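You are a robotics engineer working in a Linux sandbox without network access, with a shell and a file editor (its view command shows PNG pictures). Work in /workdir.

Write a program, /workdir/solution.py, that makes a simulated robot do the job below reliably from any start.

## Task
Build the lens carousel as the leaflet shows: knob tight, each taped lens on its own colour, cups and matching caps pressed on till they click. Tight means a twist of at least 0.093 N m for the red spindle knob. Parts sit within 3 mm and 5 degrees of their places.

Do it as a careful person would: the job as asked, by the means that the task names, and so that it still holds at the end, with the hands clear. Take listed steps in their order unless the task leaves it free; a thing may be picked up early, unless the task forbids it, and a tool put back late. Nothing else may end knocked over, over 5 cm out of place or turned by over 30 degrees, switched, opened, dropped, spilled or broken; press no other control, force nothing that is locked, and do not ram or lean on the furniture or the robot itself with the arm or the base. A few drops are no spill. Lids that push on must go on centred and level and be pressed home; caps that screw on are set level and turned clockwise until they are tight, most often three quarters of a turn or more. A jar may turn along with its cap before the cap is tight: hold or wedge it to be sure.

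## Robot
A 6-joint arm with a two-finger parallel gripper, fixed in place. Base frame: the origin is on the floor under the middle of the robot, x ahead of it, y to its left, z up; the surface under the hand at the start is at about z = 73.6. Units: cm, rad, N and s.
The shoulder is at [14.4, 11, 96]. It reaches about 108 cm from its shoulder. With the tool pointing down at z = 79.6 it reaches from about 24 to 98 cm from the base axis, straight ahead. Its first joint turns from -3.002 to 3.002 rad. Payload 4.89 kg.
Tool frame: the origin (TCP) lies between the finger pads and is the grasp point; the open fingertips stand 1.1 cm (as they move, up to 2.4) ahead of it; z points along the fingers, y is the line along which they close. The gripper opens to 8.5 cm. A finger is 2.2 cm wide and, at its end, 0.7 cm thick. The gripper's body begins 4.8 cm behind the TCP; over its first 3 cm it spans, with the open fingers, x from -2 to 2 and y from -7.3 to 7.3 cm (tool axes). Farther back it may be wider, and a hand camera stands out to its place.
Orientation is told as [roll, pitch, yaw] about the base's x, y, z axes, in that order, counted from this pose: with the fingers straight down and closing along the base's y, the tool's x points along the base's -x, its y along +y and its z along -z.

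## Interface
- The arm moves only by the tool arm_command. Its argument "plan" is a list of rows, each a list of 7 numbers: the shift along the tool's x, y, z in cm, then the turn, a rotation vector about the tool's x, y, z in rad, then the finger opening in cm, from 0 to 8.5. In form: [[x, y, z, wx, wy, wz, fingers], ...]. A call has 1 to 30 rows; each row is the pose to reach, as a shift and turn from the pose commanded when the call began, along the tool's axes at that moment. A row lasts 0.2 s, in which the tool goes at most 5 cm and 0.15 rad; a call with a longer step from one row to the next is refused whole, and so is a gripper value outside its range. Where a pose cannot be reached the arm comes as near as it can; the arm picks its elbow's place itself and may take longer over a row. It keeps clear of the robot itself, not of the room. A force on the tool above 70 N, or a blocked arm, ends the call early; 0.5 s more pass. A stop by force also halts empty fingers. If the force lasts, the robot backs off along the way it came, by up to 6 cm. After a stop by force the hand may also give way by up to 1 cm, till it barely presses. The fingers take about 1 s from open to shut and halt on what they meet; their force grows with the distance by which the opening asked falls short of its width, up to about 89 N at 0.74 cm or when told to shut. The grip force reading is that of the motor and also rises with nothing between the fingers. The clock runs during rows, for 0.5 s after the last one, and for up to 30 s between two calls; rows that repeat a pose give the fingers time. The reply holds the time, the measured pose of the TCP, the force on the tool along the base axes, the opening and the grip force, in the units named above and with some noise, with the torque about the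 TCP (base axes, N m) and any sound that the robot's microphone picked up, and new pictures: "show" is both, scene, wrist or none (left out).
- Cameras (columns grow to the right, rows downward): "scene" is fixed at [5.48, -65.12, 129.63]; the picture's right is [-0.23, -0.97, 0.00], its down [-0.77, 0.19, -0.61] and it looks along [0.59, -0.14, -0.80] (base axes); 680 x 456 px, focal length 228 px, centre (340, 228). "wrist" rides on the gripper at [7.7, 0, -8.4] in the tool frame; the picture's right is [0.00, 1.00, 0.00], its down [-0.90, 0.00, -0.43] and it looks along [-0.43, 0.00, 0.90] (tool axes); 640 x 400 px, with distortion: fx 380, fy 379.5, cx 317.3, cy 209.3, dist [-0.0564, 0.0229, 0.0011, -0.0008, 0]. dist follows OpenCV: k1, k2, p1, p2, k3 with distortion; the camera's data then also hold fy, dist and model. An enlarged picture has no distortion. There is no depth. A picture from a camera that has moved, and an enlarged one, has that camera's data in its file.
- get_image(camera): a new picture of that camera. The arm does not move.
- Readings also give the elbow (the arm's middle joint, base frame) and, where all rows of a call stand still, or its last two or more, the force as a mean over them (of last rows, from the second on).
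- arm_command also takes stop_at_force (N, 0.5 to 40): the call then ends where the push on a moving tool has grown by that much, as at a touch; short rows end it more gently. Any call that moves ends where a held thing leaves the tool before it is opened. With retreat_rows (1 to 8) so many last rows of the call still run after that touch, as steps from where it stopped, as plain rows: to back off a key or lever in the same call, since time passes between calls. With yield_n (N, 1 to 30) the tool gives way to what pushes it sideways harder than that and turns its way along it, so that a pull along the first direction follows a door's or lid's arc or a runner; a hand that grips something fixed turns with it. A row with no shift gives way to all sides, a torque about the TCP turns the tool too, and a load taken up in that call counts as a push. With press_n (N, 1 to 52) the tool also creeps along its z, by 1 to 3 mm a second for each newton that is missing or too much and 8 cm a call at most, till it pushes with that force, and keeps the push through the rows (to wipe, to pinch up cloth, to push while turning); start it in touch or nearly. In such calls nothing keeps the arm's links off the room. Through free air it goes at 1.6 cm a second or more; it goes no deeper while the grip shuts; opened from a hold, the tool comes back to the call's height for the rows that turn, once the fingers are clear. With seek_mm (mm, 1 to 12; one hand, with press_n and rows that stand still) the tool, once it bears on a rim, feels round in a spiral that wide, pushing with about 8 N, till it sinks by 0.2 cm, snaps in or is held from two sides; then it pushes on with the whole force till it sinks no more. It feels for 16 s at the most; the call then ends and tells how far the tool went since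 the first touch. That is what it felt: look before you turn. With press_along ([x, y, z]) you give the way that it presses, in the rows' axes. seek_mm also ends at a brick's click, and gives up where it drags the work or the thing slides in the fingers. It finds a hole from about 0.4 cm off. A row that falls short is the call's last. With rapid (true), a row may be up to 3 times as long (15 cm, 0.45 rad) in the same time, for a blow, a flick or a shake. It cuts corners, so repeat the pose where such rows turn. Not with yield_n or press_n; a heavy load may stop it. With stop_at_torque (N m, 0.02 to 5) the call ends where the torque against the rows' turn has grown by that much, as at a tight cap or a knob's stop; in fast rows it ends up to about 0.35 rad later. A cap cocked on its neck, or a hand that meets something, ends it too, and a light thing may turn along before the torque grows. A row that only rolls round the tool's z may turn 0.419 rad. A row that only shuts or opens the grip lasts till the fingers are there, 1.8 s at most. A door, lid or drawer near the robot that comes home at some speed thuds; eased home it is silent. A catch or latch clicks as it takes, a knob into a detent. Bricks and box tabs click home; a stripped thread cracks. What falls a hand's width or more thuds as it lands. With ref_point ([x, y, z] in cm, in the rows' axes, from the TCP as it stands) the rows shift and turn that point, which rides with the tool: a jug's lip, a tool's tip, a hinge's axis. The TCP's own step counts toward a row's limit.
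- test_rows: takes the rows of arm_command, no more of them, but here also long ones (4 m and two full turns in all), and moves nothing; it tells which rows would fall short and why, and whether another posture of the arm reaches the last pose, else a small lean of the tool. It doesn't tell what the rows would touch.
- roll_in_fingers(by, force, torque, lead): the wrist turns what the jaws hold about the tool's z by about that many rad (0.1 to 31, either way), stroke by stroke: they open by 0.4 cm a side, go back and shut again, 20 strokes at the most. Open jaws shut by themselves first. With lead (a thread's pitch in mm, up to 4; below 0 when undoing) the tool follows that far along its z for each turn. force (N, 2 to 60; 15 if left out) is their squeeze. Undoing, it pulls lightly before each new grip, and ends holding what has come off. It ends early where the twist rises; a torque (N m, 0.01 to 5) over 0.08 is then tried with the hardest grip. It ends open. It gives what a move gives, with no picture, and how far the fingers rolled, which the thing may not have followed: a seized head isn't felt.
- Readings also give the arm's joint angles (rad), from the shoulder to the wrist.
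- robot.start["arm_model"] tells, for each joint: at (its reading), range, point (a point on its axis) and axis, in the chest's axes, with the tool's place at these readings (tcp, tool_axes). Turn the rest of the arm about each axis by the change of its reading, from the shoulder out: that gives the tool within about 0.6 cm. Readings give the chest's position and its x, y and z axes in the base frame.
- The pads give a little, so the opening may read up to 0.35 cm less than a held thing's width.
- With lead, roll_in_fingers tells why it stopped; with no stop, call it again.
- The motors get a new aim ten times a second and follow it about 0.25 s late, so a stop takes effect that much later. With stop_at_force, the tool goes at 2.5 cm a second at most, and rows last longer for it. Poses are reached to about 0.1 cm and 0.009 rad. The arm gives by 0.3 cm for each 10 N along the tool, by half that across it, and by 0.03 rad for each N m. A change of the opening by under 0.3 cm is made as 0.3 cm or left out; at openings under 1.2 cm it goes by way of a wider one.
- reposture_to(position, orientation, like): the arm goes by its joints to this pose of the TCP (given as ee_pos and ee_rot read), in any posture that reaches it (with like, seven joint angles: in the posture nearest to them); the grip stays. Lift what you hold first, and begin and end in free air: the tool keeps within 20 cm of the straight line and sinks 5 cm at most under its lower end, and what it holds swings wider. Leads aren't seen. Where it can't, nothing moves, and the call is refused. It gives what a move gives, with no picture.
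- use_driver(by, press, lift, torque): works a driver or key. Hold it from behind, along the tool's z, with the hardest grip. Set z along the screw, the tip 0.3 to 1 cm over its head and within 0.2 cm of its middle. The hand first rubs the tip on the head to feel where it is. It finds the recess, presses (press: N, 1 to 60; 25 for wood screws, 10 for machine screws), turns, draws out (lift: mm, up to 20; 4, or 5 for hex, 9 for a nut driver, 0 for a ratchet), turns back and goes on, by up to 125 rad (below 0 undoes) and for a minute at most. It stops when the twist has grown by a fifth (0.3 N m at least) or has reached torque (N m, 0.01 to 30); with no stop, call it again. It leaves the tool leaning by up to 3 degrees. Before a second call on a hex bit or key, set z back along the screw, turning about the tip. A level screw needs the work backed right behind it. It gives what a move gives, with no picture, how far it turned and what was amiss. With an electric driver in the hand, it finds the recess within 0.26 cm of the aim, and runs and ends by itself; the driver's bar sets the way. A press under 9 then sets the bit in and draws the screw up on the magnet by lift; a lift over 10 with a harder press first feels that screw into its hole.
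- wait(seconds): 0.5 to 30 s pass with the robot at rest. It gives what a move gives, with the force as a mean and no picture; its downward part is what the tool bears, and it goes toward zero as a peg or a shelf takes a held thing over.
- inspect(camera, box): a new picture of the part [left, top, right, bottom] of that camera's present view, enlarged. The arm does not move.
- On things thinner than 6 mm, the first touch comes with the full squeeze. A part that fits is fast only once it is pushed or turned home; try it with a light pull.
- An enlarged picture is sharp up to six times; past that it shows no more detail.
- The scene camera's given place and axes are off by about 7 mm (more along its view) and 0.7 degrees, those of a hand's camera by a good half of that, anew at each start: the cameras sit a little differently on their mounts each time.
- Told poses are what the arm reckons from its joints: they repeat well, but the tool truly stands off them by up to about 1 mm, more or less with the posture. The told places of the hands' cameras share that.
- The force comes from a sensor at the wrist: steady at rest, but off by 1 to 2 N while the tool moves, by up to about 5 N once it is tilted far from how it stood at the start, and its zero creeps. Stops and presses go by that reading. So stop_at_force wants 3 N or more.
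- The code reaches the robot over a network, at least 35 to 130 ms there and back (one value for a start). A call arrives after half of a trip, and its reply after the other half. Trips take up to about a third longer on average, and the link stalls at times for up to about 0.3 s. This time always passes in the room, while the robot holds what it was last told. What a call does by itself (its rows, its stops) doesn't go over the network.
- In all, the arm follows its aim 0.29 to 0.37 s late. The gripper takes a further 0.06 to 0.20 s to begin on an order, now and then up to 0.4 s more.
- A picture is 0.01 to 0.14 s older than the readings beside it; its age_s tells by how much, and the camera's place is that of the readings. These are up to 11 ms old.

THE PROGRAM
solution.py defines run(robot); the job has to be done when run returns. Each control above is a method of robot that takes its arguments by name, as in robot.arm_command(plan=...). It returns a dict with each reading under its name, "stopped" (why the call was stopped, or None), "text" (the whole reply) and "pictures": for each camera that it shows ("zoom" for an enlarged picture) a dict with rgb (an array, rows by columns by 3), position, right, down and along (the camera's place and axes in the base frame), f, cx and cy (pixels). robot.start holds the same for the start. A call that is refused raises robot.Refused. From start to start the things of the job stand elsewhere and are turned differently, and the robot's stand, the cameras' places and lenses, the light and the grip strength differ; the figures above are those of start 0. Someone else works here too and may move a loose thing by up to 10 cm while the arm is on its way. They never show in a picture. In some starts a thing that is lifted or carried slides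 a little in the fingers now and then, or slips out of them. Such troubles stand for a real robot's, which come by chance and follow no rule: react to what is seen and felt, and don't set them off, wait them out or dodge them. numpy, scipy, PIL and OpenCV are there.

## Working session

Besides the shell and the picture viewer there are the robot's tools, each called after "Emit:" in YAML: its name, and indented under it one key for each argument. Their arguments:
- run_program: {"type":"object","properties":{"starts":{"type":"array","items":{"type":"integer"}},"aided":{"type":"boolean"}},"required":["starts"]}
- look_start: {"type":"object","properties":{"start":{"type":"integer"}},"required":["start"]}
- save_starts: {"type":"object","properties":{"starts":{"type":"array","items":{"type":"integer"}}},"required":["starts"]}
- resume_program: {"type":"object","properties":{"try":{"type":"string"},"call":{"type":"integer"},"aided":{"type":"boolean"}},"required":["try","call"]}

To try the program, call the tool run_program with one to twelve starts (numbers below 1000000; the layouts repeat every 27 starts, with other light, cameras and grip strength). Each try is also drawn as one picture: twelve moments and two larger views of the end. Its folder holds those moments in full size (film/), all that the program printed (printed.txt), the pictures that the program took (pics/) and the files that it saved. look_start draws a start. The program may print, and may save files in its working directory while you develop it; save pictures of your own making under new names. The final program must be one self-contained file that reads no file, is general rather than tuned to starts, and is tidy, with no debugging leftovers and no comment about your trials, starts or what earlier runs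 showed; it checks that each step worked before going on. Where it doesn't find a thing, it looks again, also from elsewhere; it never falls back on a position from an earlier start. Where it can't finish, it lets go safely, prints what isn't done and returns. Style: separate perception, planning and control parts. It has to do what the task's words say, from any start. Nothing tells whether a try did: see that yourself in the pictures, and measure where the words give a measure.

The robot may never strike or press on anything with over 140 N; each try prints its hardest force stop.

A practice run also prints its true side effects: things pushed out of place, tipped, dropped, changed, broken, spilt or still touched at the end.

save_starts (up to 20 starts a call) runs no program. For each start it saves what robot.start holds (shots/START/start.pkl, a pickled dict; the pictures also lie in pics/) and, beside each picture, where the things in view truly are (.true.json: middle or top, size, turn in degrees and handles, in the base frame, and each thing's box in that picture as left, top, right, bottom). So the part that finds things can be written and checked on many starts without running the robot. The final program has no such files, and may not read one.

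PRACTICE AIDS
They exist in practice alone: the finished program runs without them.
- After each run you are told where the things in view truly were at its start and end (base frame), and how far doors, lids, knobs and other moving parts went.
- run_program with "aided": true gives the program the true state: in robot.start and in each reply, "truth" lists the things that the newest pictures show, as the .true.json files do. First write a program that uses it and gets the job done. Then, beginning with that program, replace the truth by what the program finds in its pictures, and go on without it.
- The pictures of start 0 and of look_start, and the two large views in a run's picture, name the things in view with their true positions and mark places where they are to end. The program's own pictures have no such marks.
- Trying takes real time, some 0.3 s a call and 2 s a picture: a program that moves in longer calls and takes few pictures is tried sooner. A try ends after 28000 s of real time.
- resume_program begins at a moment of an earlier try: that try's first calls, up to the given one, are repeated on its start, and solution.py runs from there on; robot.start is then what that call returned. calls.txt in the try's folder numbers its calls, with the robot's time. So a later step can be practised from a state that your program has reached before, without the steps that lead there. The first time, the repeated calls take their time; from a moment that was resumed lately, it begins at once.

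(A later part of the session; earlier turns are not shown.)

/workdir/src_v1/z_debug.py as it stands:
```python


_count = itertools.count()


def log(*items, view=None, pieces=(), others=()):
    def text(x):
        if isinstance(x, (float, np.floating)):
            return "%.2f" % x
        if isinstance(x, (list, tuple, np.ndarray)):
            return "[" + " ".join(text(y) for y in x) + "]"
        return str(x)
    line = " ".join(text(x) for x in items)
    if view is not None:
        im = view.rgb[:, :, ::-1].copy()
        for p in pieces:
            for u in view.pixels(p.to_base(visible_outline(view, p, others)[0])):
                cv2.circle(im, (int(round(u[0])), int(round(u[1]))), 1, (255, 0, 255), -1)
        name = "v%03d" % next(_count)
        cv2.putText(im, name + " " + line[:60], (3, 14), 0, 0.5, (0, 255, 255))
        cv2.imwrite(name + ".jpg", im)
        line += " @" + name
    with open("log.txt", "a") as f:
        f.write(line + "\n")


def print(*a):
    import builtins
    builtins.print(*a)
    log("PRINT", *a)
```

```bash
cd /workdir && cat src/t_job.py | head -420
```

```text
# --------------------------------------------------------------------------------------------
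# The job
# --------------------------------------------------------------------------------------------

TOLD_TABLE = 73.6
SURVEY_HEIGHT = 30
SAFE_HEIGHT = 8.3
CARRY_HEIGHT = 1.5
KNOB_TWIST = 0.125
KNOB_LEAD_MM = 1.5
KNOB_TURNS = 5.6
TRIES = 8
SURE = 0.36


@dataclass(frozen=True)
class Seat:
    """Where a part goes.

    home and mouth: the height of its underside above the support's, at the end and on entering;
    press_at: for a part that clicks, the height on it where it is pressed.
    """
    shape: Shape
    support: Piece
    home: float
    mouth: float
    press_at: float = None

    @property
    def place(self):
        return self.support.place + self.home * UP


class Bench:
    """What stands where."""

    def __init__(self):
        self.table = TOLD_TABLE
        self.loose, self.lost, self.built, self.discs = [], [], [], {}
        self.fixed = np.zeros((0, 4))
        self.ground = None

    def columns(self, without=None):
        pieces = [piece for piece in self.loose + self.built if piece is not without]
        return np.vstack([self.fixed] + [columns_of(piece) for piece in pieces])

    def lose(self, piece):
        self.loose = [other for other in self.loose if other is not piece]
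        self.lost.append(piece)

    def fallen(self):
        return [piece for piece in self.loose if not piece.stands_on(self.table)]

    def move_carousel(self, shift, angle=0.0):
        axis = self.built[0].place
        for piece in self.built:
            piece.place = axis + shift + turn(angle * UP) @ (piece.place - axis)

    def angle_between(self, place, other):
        a, b = place - self.built[0].place, other - self.built[0].place
        return wrap(math.atan2(b[1], b[0]) - math.atan2(a[1], a[0]))

    def follow(self, piece, place):
        """Takes in that a piece of the carousel is found at this place."""
        if apart(piece.place, self.built[0].place) > 3:
            self.move_carousel(0, self.angle_between(piece.place, place))
        self.move_carousel(place - piece.place)


class Scout:
    """Takes the camera about and keeps the bench up to date."""

    def __init__(self, robot, arm, bench):
        self.robot, self.arm, self.linkage, self.bench = robot, arm, arm.linkage, bench
        self.mount = np.zeros(6)
        self.first_view = self.view_of(robot.start["pictures"]["wrist"])
        scene = robot.start["pictures"]["scene"]
        eye, along = np.array(scene["position"]), np.array(scene["along"])
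        self.middle = self.linkage.bearing(eye + along * (TOLD_TABLE - eye[2]) / along[2])

    def travel(self, goal):
        arm, bench = self.arm, self.bench
        arm.follow(high_route(self.linkage, arm.body(), bench.columns(), bench.table + SAFE_HEIGHT,
                              arm.pose, goal))

    def go_and_look(self, piece, pose):
        """Takes the camera close to a piece, with the hand turned as in the pose."""
        bench = self.bench
        self.arm.opening = FULL_OPEN
        self.travel(viewpoint(self.linkage, self.arm.body(), bench.columns(), bench.table + SAFE_HEIGHT,
                              piece.crown, pose.yaw, pose.lean))

    def view_of(self, picture):
        return View(picture, self.arm.tcp, self.arm.axes, self.arm.width, self.mount)

    def picture(self, hide=()):
        view = self.view_of(self.robot.get_image(camera="wrist")["pictures"]["wrist"])
        for piece in hide:
            view.cover(piece.rims())
        return view

    def close_up(self, point, reach):
        """An enlarged picture of what lies within reach of a point."""
        camera = self.first_view
        point = camera.tcp + camera.tool @ ((point - self.arm.tcp) @ self.arm.axes)
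        half = min(reach * camera.scale(point), camera.size[1] / 2)
        middle = np.clip(camera.pixels(point), half, camera.size - half)
        box = [float(value) for value in (*(middle - half), *(middle + half))]
        return self.view_of(self.robot.inspect(camera="wrist", box=box)["pictures"]["zoom"])

    def survey_pose(self, index, side=-1):
        bearing = self.middle + 0.11 * index
        tcp = self.linkage.spot(bearing, (62, 80)[index % 2], self.bench.table + SURVEY_HEIGHT)
        return Pose(tcp, bearing + side * math.pi / 2, -0.15)

    def calibrate(self):
        """Measures the camera's mount and the table's height on the first clear part in sight."""
        shapes = [CUP, RING, *CAP.values()]
        for index in sorted(range(-10, 11, 2), key=abs):
            if not self.linkage.reaches(self.survey_pose(index)):
                continue
            self.arm.glide(self.survey_pose(index))
            marks = choose(spot(self.picture(), shapes, self.bench.table), KIT, SURE)
            handy = self.linkage.spot(self.middle + 0.1, 62, 0)
            for mark in sorted(marks, key=lambda piece: apart(piece.place, handy))[:2]:
                if apart(mark.place, self.linkage.shoulder) < 76 and self.calibrate_on(mark):
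                    return
        raise Setback("no part was seen well enough to check the camera on")

    def calibrate_on(self, mark):
        views = []
        for twist, lean, *offset in [(-1.9, 0, 3, 0, 14), (0, 0, 3, 0, 27), (0, 0, 3, 0, 12),
                                     (0, 0, 3, 9, 13), (0, 0, 3, -9, 13), (0, 0.35, 2, 0, 14),
                                     (1.5, -0.45, 2, 0, 16), (1.5, 0, 2, 0, 13)]:
            yaw = self.linkage.bearing(mark.place) + twist
            pose = Pose(mark.middle - tool_axes(yaw, lean) @ offset, yaw, lean)
            if self.linkage.reaches(pose):
                self.arm.glide(pose)
                if not views:
                    mark = slide_to_fit(self.picture(), mark, 2.0)[0]
                views.append(self.close_up(mark.middle, 4.6))
        if len(views) < 7:
            return False
        mount, (mark,), scores = calibrate(views, [mark])
        log("cal", mount[:3], mount[3:] * 1000, mark.place, mark.shape.name, scores)
        if len(scores) < len(views) or min(scores) < 0.3 or np.median(scores) < 0.45:
            return False
        self.mount, self.bench.table = mount, mark.place[2]
        self.first_view.correct(mount)
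        return True

    def survey(self):
        """Sweeps over the table, and again the other way round, till the whole kit is found."""
        views, candidates, found = [], [], []
        for side, margin in ((-1, 0.4), (1, 1.2)):
            for indices in (range(0, -14, -1), range(1, 14)):
                for pose in (self.survey_pose(index, side) for index in indices):
                    bearings = [self.linkage.bearing(piece.place) for piece in candidates if piece.score > 0.5]
                    bearings.append(self.middle)
                    if not min(bearings) - margin < self.linkage.bearing(pose.tcp) < max(bearings) + margin:
                        break
                    if self.linkage.reaches(pose):
                        self.travel(pose)
                        views.append(self.picture())
                        candidates += spot(views[-1], dict.fromkeys(KIT), self.bench.table)
            found = choose([weigh(views, piece) for piece in distinct(candidates)], KIT)
            if len(found) == len(KIT) and min(piece.score for piece in found) > SURE:
                break
        log("survey", len(views), [(p.shape.name[:8], p.score) for p in found])
        return found

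    def map_room(self):
        """Looks outward along the table for the leaflet and whatever else stands up from it."""
        bench, views = self.bench, []
        bearings = [self.linkage.bearing(place) for place in bench.ground]
        for bearing in np.arange(max(bearings) + 0.1, min(bearings) - 0.1, -0.16):
            pose = Pose(self.linkage.spot(bearing, 64, bench.table + SURVEY_HEIGHT), bearing, 0.6)
            if self.linkage.reaches(pose):
                self.travel(pose)
                views.append(self.picture())
        cloud = raised_points(views, bench.table, bench.loose + bench.built)
        points = np.vstack([cloud, leaning_boards(cloud, bench.table)])
        points = points[np.argsort(-points[:, 2])]
        points = points[np.unique(np.round(points[:, :2]), axis=0, return_index=True)[1]]
        bench.fixed = np.column_stack([points, np.full(len(points), 0.4)])
        log("room", len(cloud), len(points))

    def take_stock(self):
        bench = self.bench
        found = self.survey()
        if not any(piece.shape is FOOT for piece in found):
            raise Setback("the foot was not found")
        bench.built = [piece for piece in found if piece.shape is FOOT]
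        bench.loose = [piece for piece in found if piece.shape is not FOOT]
        bench.ground = np.array([piece.place for piece in found])
        unseen = Counter(KIT) - Counter(piece.shape for piece in found)
        bench.lost = [Piece(shape, bench.ground.mean(0)) for shape in unseen.elements()]
        self.map_room()

    def refresh(self, view):
        """Follows standing parts that have been moved, as far as this view shows them."""
        bench = self.bench
        doubtful = [piece for piece in bench.loose if piece.stands_on(bench.table)
                    and apart(piece.place, view.eye) < 36 and weigh([view], piece).score < 0.25]
        settled = [piece for piece in bench.loose + bench.built if piece not in doubtful]
        shapes = [piece.shape for piece in doubtful]
        fresh = [piece for piece in spot(view, dict.fromkeys(shapes), bench.table)
                 if not any(overlap(piece, other) for other in settled)]
        for piece in choose(fresh, shapes, 0.42):
            stale = min((old for old in doubtful if old.shape is piece.shape),
                        key=lambda old: apart(old.place, piece.place))
            if 0.3 < apart(stale.place, piece.place) < 14:
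                log("moved", stale.shape.name, stale.place, piece.place, piece.score)
                stale.place = piece.place
            doubtful.remove(stale)

    def look_closely(self, piece):
        view = self.close_up(piece.crown - 0.5 * UP, min(max(piece.shape.radius, 3) + 1.5, 5.5))
        if self.arm.hold:
            view.cover(self.arm.held.rims())
        return view

    def hiding(self, piece):
        """The known pieces that may hide some of this one."""
        near = neighbours(piece, self.bench.loose + self.bench.built, 7)
        return [other for other in near if other.crown[2] > piece.rims()[:, 2].min() + 0.1]

    def fix(self, view, piece, reach=0.6):
        """The exact place of a piece in a close-up, or None where it isn't there."""
        others = self.hiding(piece)
        found = pin_down(view, piece, reach, others)
        paint = paint_score(view, found, others)
        log("fix", piece.shape.name, found.place, found.place - piece.place, found.score, paint, view=view, pieces=[found], others=others)
        return found.place if found.score > (SURE if piece.axes[2, 2] > 0.99 else 0.25) and paint > 0.15 else None

    def confirm(self, piece):
        """Makes sure that a loose part is what and where it is thought to be."""
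        view = self.look_closely(piece)
        kin = [other for other in self.bench.loose if other.shape is not piece.shape
               and any({piece.shape, other.shape} <= set(kind.values()) for kind in (LENS, CAP))]
        likest = max([piece] + kin, key=lambda other: examine(
            view, replace(piece, shape=other.shape), 0.6, self.hiding(piece))[0].score)
        if likest is not piece and self.fix(view, replace(piece, shape=likest.shape)) is not None:
            piece.shape, likest.shape = likest.shape, piece.shape
            raise Setback(f"the {piece.shape.name} was taken for the {likest.shape.name}")
        place = self.fix(view, piece)
        if place is None:
            self.bench.lose(piece)
            raise Setback(f"the {piece.shape.name} is not where it was")
        piece.place = place

    def check_hold(self):
        """Looks how the part sits in the fingers; tells whether it has slid."""
        arm, before = self.arm, self.arm.hold
        view = self.close_up(arm.held.middle, max(before.shape.width, before.shape.height) / 2 + 1.5)
        hold, score = measure_hold(view, before)
        log("hold", hold.offset - arm.hold.offset, hold.lean - arm.hold.lean, score, arm.width, view=view, pieces=[hold.piece(arm.tcp, arm.axes)])
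        if score < 0.25:
            raise Setback(f"the {hold.shape.name} sits badly in the fingers")
        arm.hold = hold
        return np.linalg.norm(hold.offset - before.offset) > 0.3 or abs(hold.lean - before.lean) > 0.04

    def check_seat(self, seat):
        """Looks past the held part whether its seat is still there."""
        view, others = self.look_closely(seat.support), self.hiding(seat.support)
        found, share = slide_to_fit(view, seat.support, 0.25, 0.08, others)
        log("seat", seat.support.shape.name, found.place - seat.support.place, found.score, share, view=view, pieces=[found], others=others)
        if share > 0.15 and found.score < 0.2:
            raise Setback(f"the {seat.support.shape.name} has moved")

    def overviews(self, point):
        """Pictures of the surroundings of a point from above, each from another side."""
        bearing, distance = self.linkage.bearing(point), apart(point, self.linkage.shoulder)
        tcp = self.linkage.spot(bearing, np.clip(distance, 42, 84), self.bench.table + SURVEY_HEIGHT)
        self.arm.opening = FULL_OPEN
        for twist in (0, -1.7, 1.7):
            self.travel(self.linkage.within_reach(Pose(tcp, bearing + twist, -0.05)))
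            yield self.picture()

    def find_lost(self):
        """Looks for a lost part round where it was last, then farther and farther off."""
        bench = self.bench
        lost, searched = bench.lost[0], []

        def search(point):
            views = list(self.overviews(point))
            for view in views:
                self.refresh(view)
            best = locate(views, lost.shape, bench.table, bench.loose + bench.built)
            log("locate", lost.shape.name, best.middle, best.axes[:, 2], best.score, view=views[0], pieces=[best])
            return best

        for point in [lost.middle, *sorted(bench.ground, key=lambda place: apart(place, lost.middle))]:
            if any(apart(point, other) < 12 for other in searched):
                continue
            searched.append(point)
            found = search(point)
            if found.score > 0.25 and apart(found.middle, point) > 8:
                found = search(found.middle)
            if found.score > SURE:
                if found.stands_on(bench.table):
                    found = Piece(found.shape, at_height(found.middle, bench.table))
                bench.lost.remove(lost)
                bench.loose.append(found)
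                return
        raise Setback(f"the {lost.shape.name} was not found")

    def find_carousel(self):
        """Finds again where the carousel stands and how its platter is turned."""
        bench = self.bench
        base = max(bench.built, key=lambda piece: piece.shape.radius)
        for view in self.overviews(base.place):
            found = choose(spot(view, [base.shape], base.place[2]), [base.shape], 0.18)
            log("carousel", found and (found[0].place, found[0].score), view=view, pieces=found)
            if found:
                bench.move_carousel(pin_down(view, found[0], 0.2).place - base.place)
                if base.shape is FOOT or self.read_discs(view, base):
                    return
        raise Setback("the carousel was not found")

    def read_discs(self, view, platter):
        bench = self.bench
        places, score = find_discs(view, platter)
        if bench.discs:
            bench.move_carousel(0, min((bench.angle_between(bench.discs["blue"].place, place)
                                        for place in places), key=abs))
        tall = [piece for piece in bench.built if piece.top[2] > places[0, 2] + 1]
        discs = score > 0.15 and name_discs([self.close_up(place, 3.6) for place in places], places, tall)
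        if discs and bench.discs:
            bench.move_carousel(0, bench.angle_between(bench.discs["blue"].place, discs["blue"].place))
        elif discs:
            bench.discs = discs
            bench.built += discs.values()
        return bool(discs)

    def sight(self, piece, stance):
        """Measures a piece of the carousel, with the hand turned as stance() says."""
        for _ in range(2):
            self.go_and_look(piece, stance())
            place = self.fix(self.look_closely(piece), piece, 1.0)
            if place is not None:
                self.bench.follow(piece, place)
                return
            self.find_carousel()
        raise Setback(f"the {piece.shape.name} was not seen in its place")


def need(plan, purpose):
    if plan is None:
        raise Setback(f"there is no way to {purpose}")
    return plan


class Handler:
    """Takes parts up, carries them and lays them down."""

    def __init__(self, arm, bench, scout):
        self.arm, self.bench, self.scout, self.linkage = arm, bench, scout, arm.linkage
        self.shunned = []

    def planner(self, without=None):
        return Planner(self.linkage, self.bench.table, self.bench.columns(without), self.shunned)

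    def stance(self, hold, place, rise):
        return need(self.planner().stance(hold, place, rise)[1], f"set the {hold.shape.name} in")

    def pick(self, piece, plan):
        """Looks closely at a part, takes it as plan() says and lifts it."""
        arm, scout, shape = self.arm, self.scout, piece.shape
        hold, pose = need(plan(), f"take the {shape.name}")
        for _ in range(2):
            scout.go_and_look(piece, pose)
            thought = piece.place
            scout.refresh(scout.picture(self.bench.built))
            hold, pose = need(plan(), f"take the {shape.name}")
            if piece.place is thought:
                break
        self.reach_for(piece, pose)
        offset = (piece.place - arm.tcp) @ arm.axes
        arm.grip(shape.width - SQUEEZE)
        if abs(arm.width - shape.width + 0.1) > 0.35:
            self.bench.lose(piece)
            raise Setback(f"the fingers missed the {shape.name}")
        if not arm.lift(CARRY_HEIGHT):
            raise Setback(f"the {shape.name} is held fast")
        arm.hold = replace(hold, offset=offset * [1, 0, 1])
        self.bench.loose.remove(piece)
        arm.nudge(np.zeros(3))
        scout.check_hold()

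    def reach_for(self, piece, pose):
        """Lowers the open fingers round a part, looking on the way whether it is still there."""
        arm, scout = self.arm, self.scout
        relative = pose.shifted(-piece.place)
        scout.confirm(piece)
        arm.opening = piece.shape.width + FINGER_GAP
        hover = piece.crown[2] + 1.2 - self.linkage.points(pose, arm.body())[:, 2].min()
        scout.travel(relative.shifted(piece.place + max(hover, 7) * UP))
        blocked = arm.feel_down(arm.tcp[2] - pose.tcp[2] - hover, slow=0)
        if not blocked:
            scout.confirm(piece)
            arm.glide(relative.shifted(piece.place + hover * UP))
            blocked = arm.feel_down(arm.tcp[2] - pose.tcp[2], slow=0.45)
        log("grasp", arm.tcp, pose.yaw, pose.lean, self.linkage.posture(pose), blocked)
        if blocked and arm.tcp[2] > pose.tcp[2] + 0.25:
            self.shunned.append(pose.yaw)
            self.bench.lose(piece)
            raise Setback(f"the fingers met something on the way to the {piece.shape.name}")

    def carry(self, plan):
        """Takes the held part to the pose that plan() gives, planning anew whenever it slides."""
        arm, bench = self.arm, self.bench
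        for _ in range(6):
            goal = plan()
            log("carry", goal.tcp, goal.yaw, goal.lean, self.linkage.posture(goal))
            track = bare_track(arm.hold.shape.radius, bench.columns(), bench.ground, arm.tcp, goal.tcp)
            route = low_route(self.linkage, arm.body(), bench.columns(), bench.table + CARRY_HEIGHT,
                              arm.pose, goal, track)
            for leg in np.array_split(route, math.ceil(len(route) / 24)):
                arm.follow(leg)
```

```bash
cd /workdir && cat src/t_job.py | tail -n +421; cat src/z_debug.py
```

```text
                if self.scout.check_hold():
                    break
            else:
                return
        raise Setback(f"the {arm.hold.shape.name} keeps sliding in the fingers")

    def let_go(self):
        arm = self.arm
        arm.hold = None
        arm.grip(max(arm.opening, arm.width + FINGER_GAP * (arm.opening < arm.width - 0.3)))
        arm.glide(self.linkage.within_reach(arm.pose.shifted(4 * UP)), 1.5)

    def set_down(self):
        """Lays the held part on a free place of the table."""
        arm, bench, planner = self.arm, self.bench, self.planner()
        if arm.hold.shape is not PLATTER:
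            planner.columns = np.vstack([planner.columns, [*bench.built[0].place + UP, PLATTER.radius + 1]])
        spots = planner.free_spots(arm.hold.shape, arm.tcp, bench.ground)
        self.carry(lambda: need(planner.rest(arm.hold, spots), "lay the part down").shifted(CARRY_HEIGHT * UP))
        arm.feel_down(CARRY_HEIGHT + 0.7, slow=1.4)
        piece = arm.held
        if piece.stands_on(bench.table):
            bench.loose.append(Piece(piece.shape, at_height(piece.place, bench.table)))
        else:
            bench.lose(piece)
        self.let_go()

    def shift_aside(self, piece):
        log("shift aside", piece.shape.name)
        way = Planner.grasp if piece.stands_on(self.bench.table) else Planner.rescue
        self.pick(piece, lambda: way(self.planner(piece), piece))
        self.set_down()

    def free_hand(self):
        arm = self.arm
        if arm.dropped:
            self.bench.lose(arm.dropped)
            arm.dropped = None
        if arm.hold:
            self.scout.check_hold()
            self.set_down()
        else:
            self.let_go()

    def tidy(self):
        """Finds what is lost and stands up what has fallen."""
        for _ in range(12):
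            if self.bench.lost:
                self.scout.find_lost()
            elif self.bench.fallen():
                self.shift_aside(max(self.bench.fallen(), key=lambda piece: piece.middle[2]))
            else:
                return
        raise Setback("a fallen part would not stand")

    def withdraw(self):
        bearing = self.linkage.bearing(self.arm.tcp)
        pose = Pose(self.linkage.spot(bearing, 60, self.bench.table + SURVEY_HEIGHT), bearing, 0)
        self.scout.travel(self.linkage.within_reach(pose))


class Job:
    """Takes the leaflet's steps, checks each, and tries again where one goes wrong."""

    def __init__(self, robot):
        self.robot, self.arm, self.bench = robot, Arm(robot), Bench()
        self.scout = Scout(robot, self.arm, self.bench)
        self.handler = Handler(self.arm, self.bench, self.scout)
        self.to_do = [shape for shape in KIT if shape is not FOOT]

    def build(self):
        bench = self.bench
        self.arm.find_swing(self.scout.middle, bench.table + SURVEY_HEIGHT)
        self.persist(self.scout.calibrate)
        self.persist(self.scout.take_stock)
        ring = self.fit(Seat(RING, bench.built[0], 1.6, 7.4))
        platter = self.fit(Seat(PLATTER, ring, 1.2, 5.8))
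        collar = self.fit(Seat(COLLAR, platter, 3.8, 4.6))
        self.fit(Seat(KNOB, collar, 0.8, 1.8))
        self.persist(self.scout.find_carousel)
        cups = {c: self.fit(Seat(CUP, bench.discs[c], 0.0, 0.82, press_at=1.0)) for c in COLOURS}
        lenses = {c: self.fit(Seat(LENS[c], cups[c], 1.0, 2.1)) for c in COLOURS}
        for c in COLOURS:
            self.fit(Seat(CAP[c], lenses[c], LENS[c].height - 0.8, LENS[c].height, press_at=1.15))

    def persist(self, step):
        """Tries a step till it works, putting things to rights after each setback."""
        self.handler.shunned = []
        for attempt in range(TRIES):
            try:
                if attempt:
                    self.handler.free_hand()
                self.handler.tidy()
                return step()
            except (Setback, self.robot.Refused) as setback:
                if attempt == TRIES - 1:
                    raise
                print(f"Trying again: {setback}.")

    def fit(self, seat):
        log("== fit", seat.shape.name, self.arm.reply["clock"], job=self)
        piece = self.persist(lambda: self.put_in(seat))
        self.bench.built.append(piece)
        if seat.press_at and not self.arm.clicked:
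            self.persist(lambda: self.press_home(piece, seat.press_at))
        self.to_do.remove(seat.shape)
        return piece

    def put_in(self, seat):
        arm, bench, handler = self.arm, self.bench, self.handler
        if seat.shape is PLATTER:
            self.make_room()
        rise = max(p.top[2] for p in bench.built if apart(p.place, seat.place) < 1) + 1.2 - seat.place[2]
        piece = min((piece for piece in bench.loose if piece.shape is seat.shape),
                    key=lambda piece: apart(piece.place, bench.built[0].place))
        most_lean = self.most_lean(seat, rise)

        def plan():
            return handler.planner(piece).grasp(piece, seat.place, rise, most_lean)

        if plan() is None:
            handler.shift_aside(piece)
            handler.tidy()
            piece = bench.loose[-1]
        hold, _ = need(plan(), f"bring the {seat.shape.name} to its place")
        self.scout.sight(seat.support, lambda: handler.stance(hold, seat.place, rise))
        handler.pick(piece, plan)
        handler.carry(lambda: handler.stance(arm.hold, seat.place, rise).shifted(rise * UP))
        arm.glide(arm.hold.pose(seat.place + rise * UP, arm.pose.yaw), 1.0)
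        self.scout.check_seat(seat)
        arm.centre(seat.place)
        if seat.shape is KNOB:
            self.screw_on(seat)
        else:
            self.lower_in(seat)
        handler.let_go()
        return self.check_fitted(seat)

    def most_lean(self, seat, rise):
        """Low parts are held upright enough for a sure grip, as far as the seat allows."""
        if seat.shape is KNOB:
            return 0.0
        if seat.shape.height > 3:
            return 0.62
        return max(self.handler.planner().least_lean(seat.shape, seat.place, rise) + 0.1, 0.26)

    def make_room(self):
        """Moves away the parts that the platter would cover or hem in."""
        for piece in list(self.bench.loose):
            room = 3.6 if piece.shape in CAP.values() else piece.shape.radius + 0.8
            if piece.shape is not PLATTER and apart(piece.place, self.bench.built[0].place) < PLATTER.radius + room:
                self.handler.shift_aside(piece)

    def lower_in(self, seat):
        """Lowers the part into its seat, feeling round where it catches."""
        arm, home = self.arm, seat.place[2]
        start = seat.support.place[2] + seat.mouth + 0.3
        near = home + (0.4 if seat.press_at else 0.25)
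        arm.clicked = False
        for offset in [np.zeros(3), *(0.08 * heading(np.arange(4) * math.pi / 2 + arm.pose.yaw))]:
            if arm.feel_down(arm.held.place[2] - start, slow=0.3):
                break
            arm.centre(seat.place + offset)
            if not arm.feel_down(0.75) or arm.press(lambda: arm.held.place[2] < max(near, start - 0.8), 12):
                if arm.held.place[2] > near:
                    arm.feel_down(arm.held.place[2] - home + 0.5, slow=1.0)
                arm.press(lambda: arm.held.place[2] < near, 12)
            log("down", arm.held.place - seat.place, arm.load, arm.clicked)
            entered = arm.clicked or home - 0.4 < arm.held.place[2] < near
            arm.ease_off()
            if entered:
                return
            arm.glide(arm.pose.shifted((start - arm.held.place[2]) * UP), 0.5)
            self.scout.check_hold()
            arm.glide(arm.hold.pose(at_height(seat.place, start), arm.pose.yaw), 0.5)
        self.handler.shunned.append(arm.pose.yaw)
        raise Setback(f"the {seat.shape.name} did not go in")

    def press_home(self, piece, height):
        """Presses on the part's middle with the shut fingertips till it clicks."""
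        arm, handler = self.arm, self.handler

        def stance():
            return need(handler.planner().poke(piece.shape, piece.place + height * UP),
                        f"press the {piece.shape.name}")

        self.scout.sight(piece, stance)
        pose = stance()
        arm.grip(0)
        self.scout.travel(pose.shifted(2.4 * UP))
        arm.nudge(np.zeros(3))
        arm.rest_force = arm.force
        arm.feel_down(2.8, slow=1.0)
        if arm.tcp[2] < pose.tcp[2] + 0.7:
            arm.press(lambda: arm.clicked, 62)
        log("pressed", arm.tcp - pose.tcp, pose.lean, arm.load, arm.clicked)
        arm.ease_off()
        arm.glide(pose.shifted(3.5 * UP), 1.0)
        if not arm.clicked:
            handler.shunned.append(pose.yaw)
            raise Setback(f"the {piece.shape.name} did not click")

    def screw_on(self, seat):
        """Sets the knob on the thread, runs it down and tests that it is tight."""
        arm, hold = self.arm, self.arm.hold
        arm.feel_down(arm.held.place[2] - seat.support.place[2] - seat.mouth - 0.3, slow=0.3)
        arm.centre(seat.place)
        if not arm.feel_down(0.9, slow=0.9, limit=4):
            raise Setback("the knob did not meet the spindle")
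        arm.hold, turns = None, 0.0
        for _ in range(10):
            angle, stuck = arm.roll(20, KNOB_LEAD_MM)
            turns += angle / (2 * math.pi)
            if stuck and self.knob_holds(seat, max(KNOB_TURNS - turns, 0) * KNOB_LEAD_MM / 10):
                if turns > KNOB_TURNS - 1.2:
                    return
                arm.roll(-min(2 * math.pi * turns + 3, 31), KNOB_LEAD_MM)
                break
            if turns > 2 * KNOB_TURNS:
                break
        self.bench.lose(hold.piece(arm.tcp, arm.axes))
        raise Setback("the knob did not run down its thread")

    def knob_holds(self, seat, height):
        """Takes the knob anew at that height above its seat; tells whether it stands the twist."""
        arm = self.arm
        arm.grip(KNOB.width + FINGER_GAP)
        arm.glide(planned_hold(KNOB, 0).pose(at_height(arm.tcp, seat.place[2] + height),
                                             self.arm.linkage.bearing(seat.place)))
        arm.grip(KNOB.width - SQUEEZE)
        holds = abs(arm.width - KNOB.width) < 0.4 and arm.twist_test(KNOB_TWIST)
        arm.grip(KNOB.width + FINGER_GAP)
        return holds

    def check_fitted(self, seat):
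        piece = Piece(seat.shape, seat.place)
        self.bench.built.append(piece)
        try:
            self.scout.sight(piece, lambda: self.arm.pose)
        except Setback:
            self.bench.lose(piece)
            raise
        finally:
            self.bench.built.remove(piece)
        return piece

    def stand_down(self):
        """Empties the hand safely and takes it clear."""
        for _ in range(3):
            try:
                self.handler.free_hand()
                self.handler.withdraw()
                return
            except (Setback, self.robot.Refused) as setback:
                print(f"The hand is not clear yet: {setback}.")


def run(robot):
    job = Job(robot)
    try:
        job.build()
        print("The carousel is built.")
    except (Setback, robot.Refused) as setback:
        print(f"Stopped, as {setback}. Not done: {', '.join(shape.name for shape in job.to_do)}.")
    job.stand_down()


_count = itertools.count()


_calls = [0]
_SHAPES = {s.name: s for s in KIT + list(DISC.values())}


class _Counting:
    def __init__(self, robot):
        self._r, self.start, self.Refused = robot, robot.start, robot.Refused

    def __getattr__(self, name):
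        def call(**k):
            _calls[0] += 1
            return getattr(self._r, name)(**k)
        return call


def _dump(job):
    import pickle
    class P(pickle.Pickler):
        def persistent_id(self, o):
            return o.name if isinstance(o, Shape) else None
    def pc(p):
        return (p.shape.name, p.place, p.axes)
    b = job.bench
    start = {k: v for k, v in job.robot.start.items() if k not in ("text", "truth")}
    start["pictures"] = {n: {k: (v.shape if k == "rgb" else v) for k, v in p.items()} for n, p in start["pictures"].items()}
    state = dict(start=start, mount=job.scout.mount, swing=job.arm.linkage.swing, table=b.table, fixed=b.fixed.astype(np.float32),
                 ground=b.ground, loose=[pc(p) for p in b.loose], built=[pc(p) for p in b.built], to_do=[s.name for s in job.to_do])
    with open("state%d.pkl" % _calls[0], "wb") as f:
        P(f).dump(state)


_run = run


def run(robot):
    _run(_Counting(robot))


def log(*items, view=None, pieces=(), others=(), job=None):
    if job is not None:
        _dump(job)
        items += ("call", _calls[0])

    def text(x):
        if isinstance(x, (float, np.floating)):
            return "%.2f" % x
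            return "[" + " ".join(text(y) for y in x) + "]"
        return str(x)
    line = " ".join(text(x) for x in items)
    if view is not None:
        im = view.rgb[:, :, ::-1].copy()
        for p in pieces:
            for u in view.pixels(p.to_base(visible_outline(view, p, others)[0])):
                cv2.circle(im, (int(round(u[0])), int(round(u[1]))), 1, (255, 0, 255), -1)
        name = "v%03d" % next(_count)
        cv2.putText(im, name + " " + line[:60], (3, 14), 0, 0.5, (0, 255, 255))
        cv2.imwrite(name + ".jpg", im)
        line += " @" + name
    with open("log.txt", "a") as f:
        f.write(line + "\n")


def print(*a):
    import builtins
    builtins.print(*a)
    log("PRINT", *a)
```

```bash
cd /workdir && cat src/p_control.py
```

```text
# --------------------------------------------------------------------------------------------
# Control
# --------------------------------------------------------------------------------------------

SQUEEZE = 0.8
GIVE = np.array([0.012, 0.012, 0.032])


class Arm:
    """Moves the hand and keeps its latest readings."""

    def __init__(self, robot):
        self.robot, self.linkage = robot, Linkage(robot.start)
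        self.opening, self.hold, self.dropped, self.clicked = FULL_OPEN, None, None, False
        self.note(robot.start)
        self.rest_force = self.force

    def note(self, reply):
        self.reply = reply
        self.tcp = np.array(reply["ee_pos"], float)
        self.axes = Rotation.from_euler("xyz", reply["ee_rot"]).as_matrix() @ tool_axes(0, 0)
        self.width = reply["gripper_width"]
        self.force = np.array(reply.get("mean force", reply["contact_force"]), float)
        self.clicked |= any(word in str(reply.get("heard")) for word in ("snap", "click"))

    @property
    def pose(self):
        return Pose(self.tcp, math.atan2(-self.axes[0, 1], self.axes[1, 1]),
                    math.atan2(-self.axes[2, 0], -self.axes[2, 2]))

    @property
    def held(self):
        return self.hold.piece(self.tcp, self.axes)

    @property
    def load(self):
        return self.force - self.rest_force

    def body(self):
        """Points on the hand and on what it holds, in the tool frame."""
        if self.hold is None:
            return hand_points(self.opening)
        return np.vstack([hand_points(self.width), self.hold.piece(np.zeros(3), np.eye(3)).rims()])

    def row(self, shift, axes=None):
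        spin = np.zeros(3) if axes is None else Rotation.from_matrix(self.axes.T @ axes).as_rotvec()
        return [float(value) for value in (*(np.asarray(shift) @ self.axes), *spin, self.opening)]

    def send(self, rows, **options):
        """Runs rows; tells whether they were stopped early."""
        self.note(self.robot.arm_command(plan=rows, **options))
        stopped, fell_short = self.reply["stopped"], "out of reach" in self.reply["text"]
        log("  stop:", stopped, self.tcp, self.width, self.reply.get("heard")) if stopped and "asked" not in stopped and "touch" not in stopped else None
        if self.hold and stopped:
            self.note(self.robot.wait(seconds=0.5))
        if self.hold and self.width < self.hold.shape.width - 0.5:
            self.dropped, self.hold = self.held, None
            raise Setback(f"the {self.dropped.shape.name} slipped out of the fingers")
        if fell_short:
            self.linkage.keep_off(self.pose)
            raise Setback("a pose was out of reach")
        return bool(stopped)

    def follow(self, poses):
        poses = list(poses)
        while poses:
            rows = []
            while poses and len(rows) < 30:
                row = self.row(poses[0].tcp - self.tcp, poses[0].axes)
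                if rows and np.linalg.norm(row[3:6]) > 2.8:
                    break
                rows.append(row)
                poses.pop(0)
            if self.send(rows):
                raise Setback("the arm was stopped on its way")

    def glide(self, goal, stride=4.0):
        self.follow(self.linkage.line(self.pose, goal, stride) + [goal])

    def nudge(self, shift):
        self.send([self.row(shift)] * 3)

    def grip(self, opening):
        self.opening = min(opening, FULL_OPEN)
        self.send([self.row(np.zeros(3))] * 2)

    def find_swing(self, bearing, height):
        """Narrows the first joint's range to where the arm clears the robot's own stand."""
        linkage = self.linkage
        self.glide(Pose(linkage.spot(bearing, 60, height), bearing, 0))
        for end, side in enumerate((-1, 1)):
            free, blocked = 0.0, 1.5
            for _ in range(7):
                trial = (free + blocked) / 2
                poses = [Pose(linkage.spot(angle, 60, height - 6), angle, 0)
                         for angle in np.linspace(bearing, bearing + side * trial, 8)]
                reply = self.robot.test_rows(plan=[self.row(p.tcp - self.tcp, p.axes) for p in poses])
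                free, blocked = (free, trial) if "fall short" in reply["text"] else (trial, blocked)
            linkage.swing[end] = linkage.joints(self.pose)[0] + side * (free - 0.025)
        log("swing", linkage.swing)

    def feel_down(self, distance, slow=0.8, limit=5):
        """Goes straight down, the last bit slowly; tells whether it touched something."""
        if distance < 0.02:
            return False
        quick = max(distance - slow, 0)
        depths = [*np.linspace(0, quick, min(math.ceil(quick / 0.5), 16) + 1)[1:],
                  *np.linspace(quick, distance, math.ceil((distance - quick) / 0.15) + 1)[1:]]
        return self.send([self.row(-depth * UP) for depth in depths + [distance] * 2], stop_at_force=limit)

    def centre(self, place):
        """Brings the held part over a place; the joints stick a little, so it eases them to and fro."""
        out = self.linkage.bearing(self.tcp)
        sway = heading(out) + heading(out + math.pi / 2)
        for attempt in range(10):
            error = at_height(place - self.held.place, 0)
            if np.linalg.norm(error) < 0.02 + 0.003 * attempt:
                break
            shift = error * (1.0 if np.linalg.norm(error) > 0.1 else 0.6)
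            self.send([self.row(shift + size * sway) for size in (0.13, -0.1, 0.07, -0.04, 0, 0, 0)])
        self.rest_force = self.force

    def press(self, done, limit):
        """Pushes down in small steps, giving way sideways, till done() or the force limit."""
        for _ in range(40):
            if done() or self.load[2] > limit:
                break
            self.nudge(at_height(GIVE * self.load, -0.15))
        return done()

    def ease_off(self):
        for _ in range(6):
            if np.linalg.norm(self.load) < 3:
                break
            self.nudge(GIVE * self.load)

    def lift(self, distance):
        """Raises what is gripped; where that is held fast, it goes back and tells so."""
        start = self.pose
        fast = self.send([self.row(rise * UP) for rise in np.linspace(0, distance, 5)[1:]], stop_at_force=10)
        if fast:
            self.glide(start, 0.3)
        return not fast

    def roll(self, angle, lead):
        """Screws what is between the fingers; tells how far they rolled and whether it stuck."""
        self.note(self.robot.roll_in_fingers(by=angle, force=15, torque=0.08, lead=math.copysign(lead, angle)))
        log("rolled", self.tcp, self.reply["stopped"], self.reply.get("fingers rolled"), self.width)
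        return self.reply.get("fingers rolled", 0.0), bool(self.reply["stopped"])

    def twist_test(self, enough):
        """Turns what is gripped slowly clockwise; tells whether it stood enough torque for long."""
        self.nudge(np.zeros(3))
        rest, torques = self.reply["moment"][2], [0.0]
        for _ in range(22):
            self.send([self.row(np.zeros(3), self.axes @ turn(0.04 * UP))] * 3)
            torques.append(self.reply["moment"][2] - rest)
            if torques[-1] > 2 * enough or min(torques[-8:]) > enough:
                log("twist", rest, torques)
                return True
        log("twist", rest, torques)
        return False
```

```bash
cd /workdir && cat src/m_plan.py
```

```text
# --------------------------------------------------------------------------------------------
# Planning
# --------------------------------------------------------------------------------------------

FINGER_GAP = 1.4
LEAN_RANGE = -1.05, 0.9
YAWS = np.linspace(-math.pi, math.pi, 40, endpoint=False)
WRIST_HOUSING = 6.0 * np.vstack([-UP, heading(YAWS[::5]), 0.71 * (heading(YAWS[::5]) - UP)])
LEANS = sorted([0, 0.08, 0.16, 0.24, 0.32, 0.4, -0.08, -0.16, -0.24, -0.32, -0.4, -0.5, -0.6, -0.7,
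                -0.8, -0.9], key=abs)


class Linkage:
    """The arm's proportions, to tell which poses it reaches."""

    def __init__(self, start):
        model = start["arm_model"]
        points, axes = np.array(model["point"]), np.array(model["axis"])
        wrist = points[6] + axes[6] * ((points[5] - points[6]) @ axes[6])

        def length(a, b):
            return np.linalg.norm(np.cross(a - b, axes[1]))

        self.shoulder = np.array(start["chest position"]) + points[0]
        self.span = length(points[3], points[1]) + length(points[4], points[3])
        self.knuckle = length(wrist, points[4])
        self.sideways = (wrist - points[0]) @ axes[1]
        self.hand = np.linalg.norm(model["tcp"] - wrist)
        self.swing = list(model["range"][0])
        self.roll = model["range"][6][1] - 0.12

    def bearing(self, point):
        return math.atan2(point[1] - self.shoulder[1], point[0] - self.shoulder[0])

    def spot(self, bearing, distance, z):
        return at_height(self.shoulder + distance * heading(bearing), z)

    def joints(self, pose):
        """The first joint's angle, and the middles of the wrist's three joints from the hand back."""
        down = pose.axes[:, 2]
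        wrist = pose.tcp - self.hand * down
        first = self.bearing(wrist) - math.asin(min(self.sideways / apart(wrist, self.shoulder), 1))
        across = heading(first + math.pi / 2)
        out = np.cross(down, across)
        knuckle = wrist - self.knuckle * out / np.linalg.norm(out)
        return first, np.array([wrist, knuckle, knuckle - self.sideways * across])

    def posture(self, pose):
        """The stretch that the arm has to spare, and its first and last joint's angles."""
        back, _, down = pose.axes.T
        first, (wrist, knuckle, forearm) = self.joints(pose)
        out = wrist - knuckle
        spare = self.span - np.linalg.norm(forearm - self.shoulder)
        return spare, first, math.atan2(np.cross(back, out) @ down, -out @ back)

    def points(self, pose, body):
        """Points on the wrist and on a body that is given in the tool frame."""
        wrist = self.joints(pose)[1][:, None] + WRIST_HOUSING
        return np.vstack([pose.tcp + body @ pose.axes.T, *wrist])

    def keep_off(self, pose):
        """Narrows the first joint's range where the arm has met the stand at this pose."""
        first = self.joints(pose)[0]
        for end, side in enumerate((-1, 1)):
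            if side * (self.swing[end] - first) < 0.15:
                self.swing[end] = first - side * 0.03

    def reaches(self, pose, spare=1.2):
        left, first, last = self.posture(pose)
        return left > spare and self.swing[0] < first < self.swing[1] and abs(last) < self.roll

    def within_reach(self, pose):
        """The pose, drawn in as far as the arm needs."""
        for _ in range(3):
            spare, first, _ = self.posture(pose)
            if spare > 0.5 and self.swing[0] <= first <= self.swing[1]:
                break
            bearing = self.bearing(pose.tcp) + np.clip(first, *self.swing) - first
            distance = apart(pose.tcp, self.shoulder) - max(0.6 - spare, 0)
            pose = replace(pose, tcp=self.spot(bearing, distance, pose.tcp[2]))
        return pose

    def unwound_yaw(self, pose):
        _, first, last = self.posture(pose)
        return first - last + wrap(pose.yaw - first + last)

    def line(self, start, goal, stride):
        """Poses along a straight line; the wrist turns evenly and the way round that it can."""
        def swing(tcp):
            return self.joints(Pose(tcp, 0, 0))[0]

        twists = [self.unwound_yaw(pose) - swing(pose.tcp) for pose in (start, goal)]
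        marks = np.linspace(0, 1, 21)
        tcps = start.tcp + marks[:, None] * (goal.tcp - start.tcp)
        yaws = np.interp(marks, [0, 1], twists) + [swing(tcp) for tcp in tcps]
        leans = np.interp(marks, [0, 1], [start.lean, goal.lean])
        effort = np.maximum(np.linalg.norm(np.diff(tcps, axis=0), axis=1) / stride,
                            np.hypot(np.diff(yaws), np.diff(leans)) / 0.12) + 1e-6
        effort = np.concatenate([[0], np.cumsum(effort)])
        rows = np.linspace(0, effort[-1], math.ceil(effort[-1]) + 1)[1:]
        table = np.column_stack([np.interp(rows, effort, column) for column in (*tcps.T, yaws, leans)])
        return [self.within_reach(Pose(row[:3], row[3], row[4])) for row in table]


def columns_of(piece):
    """Upright cylinders (x, y, top, radius) that enclose a piece."""
    if piece.axes[2, 2] < 0.999:
        return [(*point, 0.6) for point in piece.rims()]
    section = piece.shape.section
    return [(*(piece.place + corner[1] * UP), corner[0]) for corner in section
            if (section >= corner).all(1).sum() == 1]


def gaps(points, columns):
    """How far each point is beside, and above, each of the columns near them."""
    reach = columns[:, 3:] + 3
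    near = (columns[:, :2] > points[:, :2].min(0) - reach) & (columns[:, :2] < points[:, :2].max(0) + reach)
    columns = columns[near.all(1)]
    return cdist(points[:, :2], columns[:, :2]) - columns[:, 3], points[:, 2:] - columns[:, 2]


def clearance(points, columns):
    """The least distance from the points to the columns that reach up to them."""
    beside, above = gaps(points, columns[columns[:, 2] > points[:, 2].min() - 0.05])
    corner = (beside > 0) & (above > 0)
    return np.where(corner, np.hypot(beside, above), np.maximum(beside, above)).min(initial=9.0)


def lift_needed(points, columns, floor, margin=1.1):
    """How far the points must rise to pass over the columns and the floor."""
    beside, above = gaps(points, columns)
    return (margin - above)[beside < margin].max(initial=floor - points[:, 2].min())


def outside(points, ground):
    """How far each point lies outside the part of the table that the ground's points span."""
    hull = cv2.convexHull(ground[:, :2].astype(np.float32))
    return np.array([max(-cv2.pointPolygonTest(hull, (float(x), float(y)), True), 0) for x, y, _ in points])


def cheapest(options):
    """Of options that each begin with their cost, the best; None where none will do."""
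    return min((option for option in options if option[0] < math.inf), key=lambda o: o[0], default=None)


class Planner:
    """Chooses holds and poses among the columns. Yaws that have failed are shunned."""

    def __init__(self, linkage, table, columns, shunned):
        self.linkage, self.table, self.columns, self.shunned = linkage, table, columns, shunned

    def cost(self, pose, hand, rise, columns):
        """How awkward it is to have the hand at a pose and go straight up from it."""
        linkage = self.linkage
        if not (linkage.reaches(pose) and linkage.reaches(pose.shifted(rise * UP), 0.6)):
            return math.inf
        points = linkage.points(pose, hand)
        room = clearance(points, columns)
        if room < -0.3 or points[:, 2].min() < self.table + 0.12:
            return math.inf
        spare, _, last = linkage.posture(pose)
        return (2 * max(1.6 - room, 0) ** 2 + 4 * (room < 0.1) + 0.1 * abs(last) + 0.3 * max(3 - spare, 0)
                + sum(1.5 for yaw in self.shunned if abs(wrap(pose.yaw - yaw)) < 0.5))

    def stance(self, hold, place, rise):
        """The cost and pose of the roomiest way to have a part stand at a place."""
        hand, columns = hand_points(hold.shape.width + FINGER_GAP), self.columns
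        columns = columns[apart(columns[:, :3], place) + columns[:, 3] > hold.shape.width / 2 + 0.2]
        poses = [hold.pose(place, yaw) for yaw in self.linkage.bearing(place) + YAWS]
        return cheapest((self.cost(pose, hand, rise, columns), pose) for pose in poses) or (math.inf, None)

    def least_lean(self, shape, place, rise):
        return next((abs(lean) for lean in LEANS if self.stance(planned_hold(shape, lean), place, rise)[1]), 0.0)

    def grasp(self, piece, goal=None, rise=0, most_lean=1.0):
        """The hold and pose in which to take a standing part so that it can be set at the goal."""
        best = math.inf, None
        for lean in LEANS:
            penalty = 4 * abs(lean)
            if penalty > best[0] or abs(lean) > most_lean:
                break
            hold = planned_hold(piece.shape, lean)
            cost, pose = self.stance(hold, piece.place, 7)
            if goal is not None and cost + penalty < best[0]:
                cost += self.stance(hold, goal, rise)[0]
            if cost + penalty < best[0]:
                best = cost + penalty, (hold, pose)
        return best[1]

    def rescue(self, piece):
        """The hold and pose in which to take a fallen part so that it can be turned most upright."""
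        shape, axis = piece.shape, piece.axes[:, 2]
        hand = np.vstack([hand_points(shape.width + FINGER_GAP), hand_points(shape.width)])
        band = piece.to_base((shape.band_low + shape.band_high) / 2 * UP)
        options = []
        for yaw in math.atan2(axis[1], axis[0]) + YAWS:
            skew = abs(axis @ heading(yaw + math.pi / 2))
            for lean in np.linspace(*LEAN_RANGE, 27) if skew < 0.1 else ():
                axes, level = tool_axes(yaw, lean), wrap(lean + math.atan2(axis @ heading(yaw), axis[2]))
                tilts = resting_tilts(level)
                if not tilts or shape is PLATTER and not -0.7 < level < 0.4:
                    continue
                for depth in (1.0, 0.7, 0.45, 0.25, 0.1):
                    tcp = band - axes @ [0.7 * math.sin(lean), 0, tip_ahead(shape.width) - depth]
                    hold, pose = Hold(shape, (piece.place - tcp) @ axes, level), Pose(tcp, yaw, lean)
                    cost = self.cost(pose, hand, 7, self.columns)
                    if cost < math.inf:
                        cost += 8 * abs(tilts[0]) + 2 * level ** 2 + lean ** 2 + 10 * skew - depth
                        options.append((cost, hold, pose))
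                        break
        best = cheapest(options)
        return best and best[1:]

    def rest(self, hold, spots):
        """The pose in which to lay a held part on the table: upright if it can be, else on its side."""
        hand, options = hand_points(hold.shape.width + FINGER_GAP), []
        for tilt, yaw in itertools.product(resting_tilts(hold.lean), YAWS[::2]):
            lean = wrap(hold.lean + tilt)
            axes = tool_axes(yaw, lean)
            piece = hold.piece(np.zeros(3), axes)
            lowest = piece.rims()[:, 2].min()
            fall = max(lowest - (hand @ axes[2]).min() + 0.15, 0)
            for rank, spot in enumerate(spots if fall < 1.0 else ()):
                pose = Pose(spot - at_height(piece.middle, lowest - fall), yaw, lean)
                outward = piece.axes[:, 2] @ heading(self.linkage.bearing(spot))
                cost = self.cost(pose, hand, 4, self.columns) + 8 * abs(tilt) + 2 * outward + 0.1 * rank
                options.append((cost, pose))
        best = cheapest(options)

    def poke(self, shape, spot):
        """The pose in which the shut fingertips bear on a spot of a part."""
        holds = (Hold(shape, np.array([0.45 * np.sign(lean), 0, tip_ahead(0)]), lean) for lean in LEANS)
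        return next(filter(None, (self.stance(hold, spot, 4)[1] for hold in holds)), None)

    def free_spots(self, shape, near, ground):
        """Roomy places for a part in easy reach, the best first."""
        spots = grid(*(np.arange(ground[:, k].min(), ground[:, k].max(), 2.5) for k in (0, 1)), [self.table])
        spots = np.vstack([spots[outside(spots, ground) == 0], ground])
        room = gaps(spots, self.columns)[0].min(1) - shape.radius
        distance = apart(spots, self.linkage.shoulder)
        merit = np.minimum(room, 6) - 0.15 * np.maximum(distance - 70, 0) - 0.03 * apart(spots, near)
        order = np.argsort(-merit)
        return spots[order][room[order] > 0.5][:12]


def planned_hold(shape, lean):
    """The hold with the fingertips' lower corners as far down the part as they may go."""
    axes = tool_axes(0, lean)
    side = 0.55 * np.clip(lean / 0.3, -1, 1)
    rise = shape.band_low + (1.1 - abs(side)) * abs(math.sin(lean))
    return Hold(shape, np.array([side, 0, tip_ahead(shape.width)]) - rise * axes[2], lean)


def resting_tilts(level):
    """The ways up in which the hand can lay down a part that it holds level at this lean."""
    return [tilt for tilt in (0, -math.pi / 2, math.pi / 2)
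            if LEAN_RANGE[0] < wrap(level + tilt) < LEAN_RANGE[1]]


def viewpoint(linkage, body, columns, floor, point, yaw, lean):
    """A clear pose from which the camera looks closely at a point."""
    axes = tool_axes(yaw, lean)
    for back in range(11, 36):
        pose = linkage.within_reach(Pose(point - axes @ [3.5, 0, back], yaw, lean))
        if lift_needed(linkage.points(pose, body), columns, floor, 1.2) <= 0:
            return pose
    raise Setback("there is no room to look")


def high_route(linkage, body, columns, floor, start, goal):
    """Poses that lead up, across above everything, and down to the goal."""
    def raised(pose):
        return linkage.within_reach(replace(pose, tcp=at_height(pose.tcp, level)))

    level = max(start.tcp[2], goal.tcp[2])
    for _ in range(2):
        across = [raised(start)] + linkage.line(raised(start), raised(goal), 1.5)
        level += max(0, *(lift_needed(linkage.points(pose, body), columns, floor) for pose in across))
    corners = [start] + [raised(pose) for pose in (start, goal) if level > pose.tcp[2] + 0.1] + [goal]
    return [pose for here, there in zip(corners, corners[1:])
            for pose in linkage.line(here, there, 4.0) + [there]]


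def bare_track(radius, columns, ground, start, goal):
    """A level track for a thing of this radius that keeps over bare table as far as it can."""
    corners = np.vstack([ground, start, goal])
    cells = grid(*(np.arange(corners[:, k].min() - 3, corners[:, k].max() + 3, 1.5) for k in (0, 1)),
                 [ground[0, 2]])
    beside, above = gaps(cells, columns)
    toll = 1 + (ramp(beside - radius, 4.0, 0.5) ** 2 * (3 - above)).max(1) + outside(cells, ground) ** 2 / 4
    tree = KDTree(cells[:, :2])
    a, b = tree.query_pairs(2.2, output_type="ndarray").T
    graph = coo_matrix(((toll[a] + toll[b]) * apart(cells[a], cells[b]), (a, b)), 2 * (len(cells),))
    first, last = tree.query([start[:2], goal[:2]])[1]
    onward = csgraph.dijkstra(graph, directed=False, indices=last, return_predecessors=True)[1]
    path = [first]
    while path[-1] != last:
        path.append(onward[path[-1]])
    track = np.vstack([start, cells[path[1:-1]], goal])
    track[1:-1] = uniform_filter1d(track, 3, axis=0)[1:-1]
    return track


def low_route(linkage, body, columns, floor, start, goal, track):
    """Poses along a track, no higher than they need be: a part that slips out has not far to fall."""
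    turns = [start] + linkage.line(start, replace(goal, tcp=at_height(goal.tcp, start.tcp[2])), 4.0)
    yaws, leans = np.unwrap([pose.yaw for pose in turns]), [pose.lean for pose in turns]
    marks = np.linspace(0, 1, max(len(turns), math.ceil(1.3 * len(track))))
    table = np.column_stack([np.interp(marks, np.linspace(0, 1, len(column)), column)
                             for column in (track[:, 0], track[:, 1], yaws, leans)])
    poses = [linkage.within_reach(Pose(at_height(row, floor + 3), row[2], row[3])) for row in table]
    lifts = maximum_filter1d([lift_needed(linkage.points(pose, body), columns, floor) for pose in poses], 5)
    corners = [start] + [pose.shifted(lift * UP) for pose, lift in zip(poses, lifts)] + [goal]
    route = []
    for here, there in zip(corners, corners[1:]):
        route += linkage.line(here, there, 2.0) + [there] * int(abs(there.tcp[2] - here.tcp[2]) > 1.5)
    return route + [goal]
```

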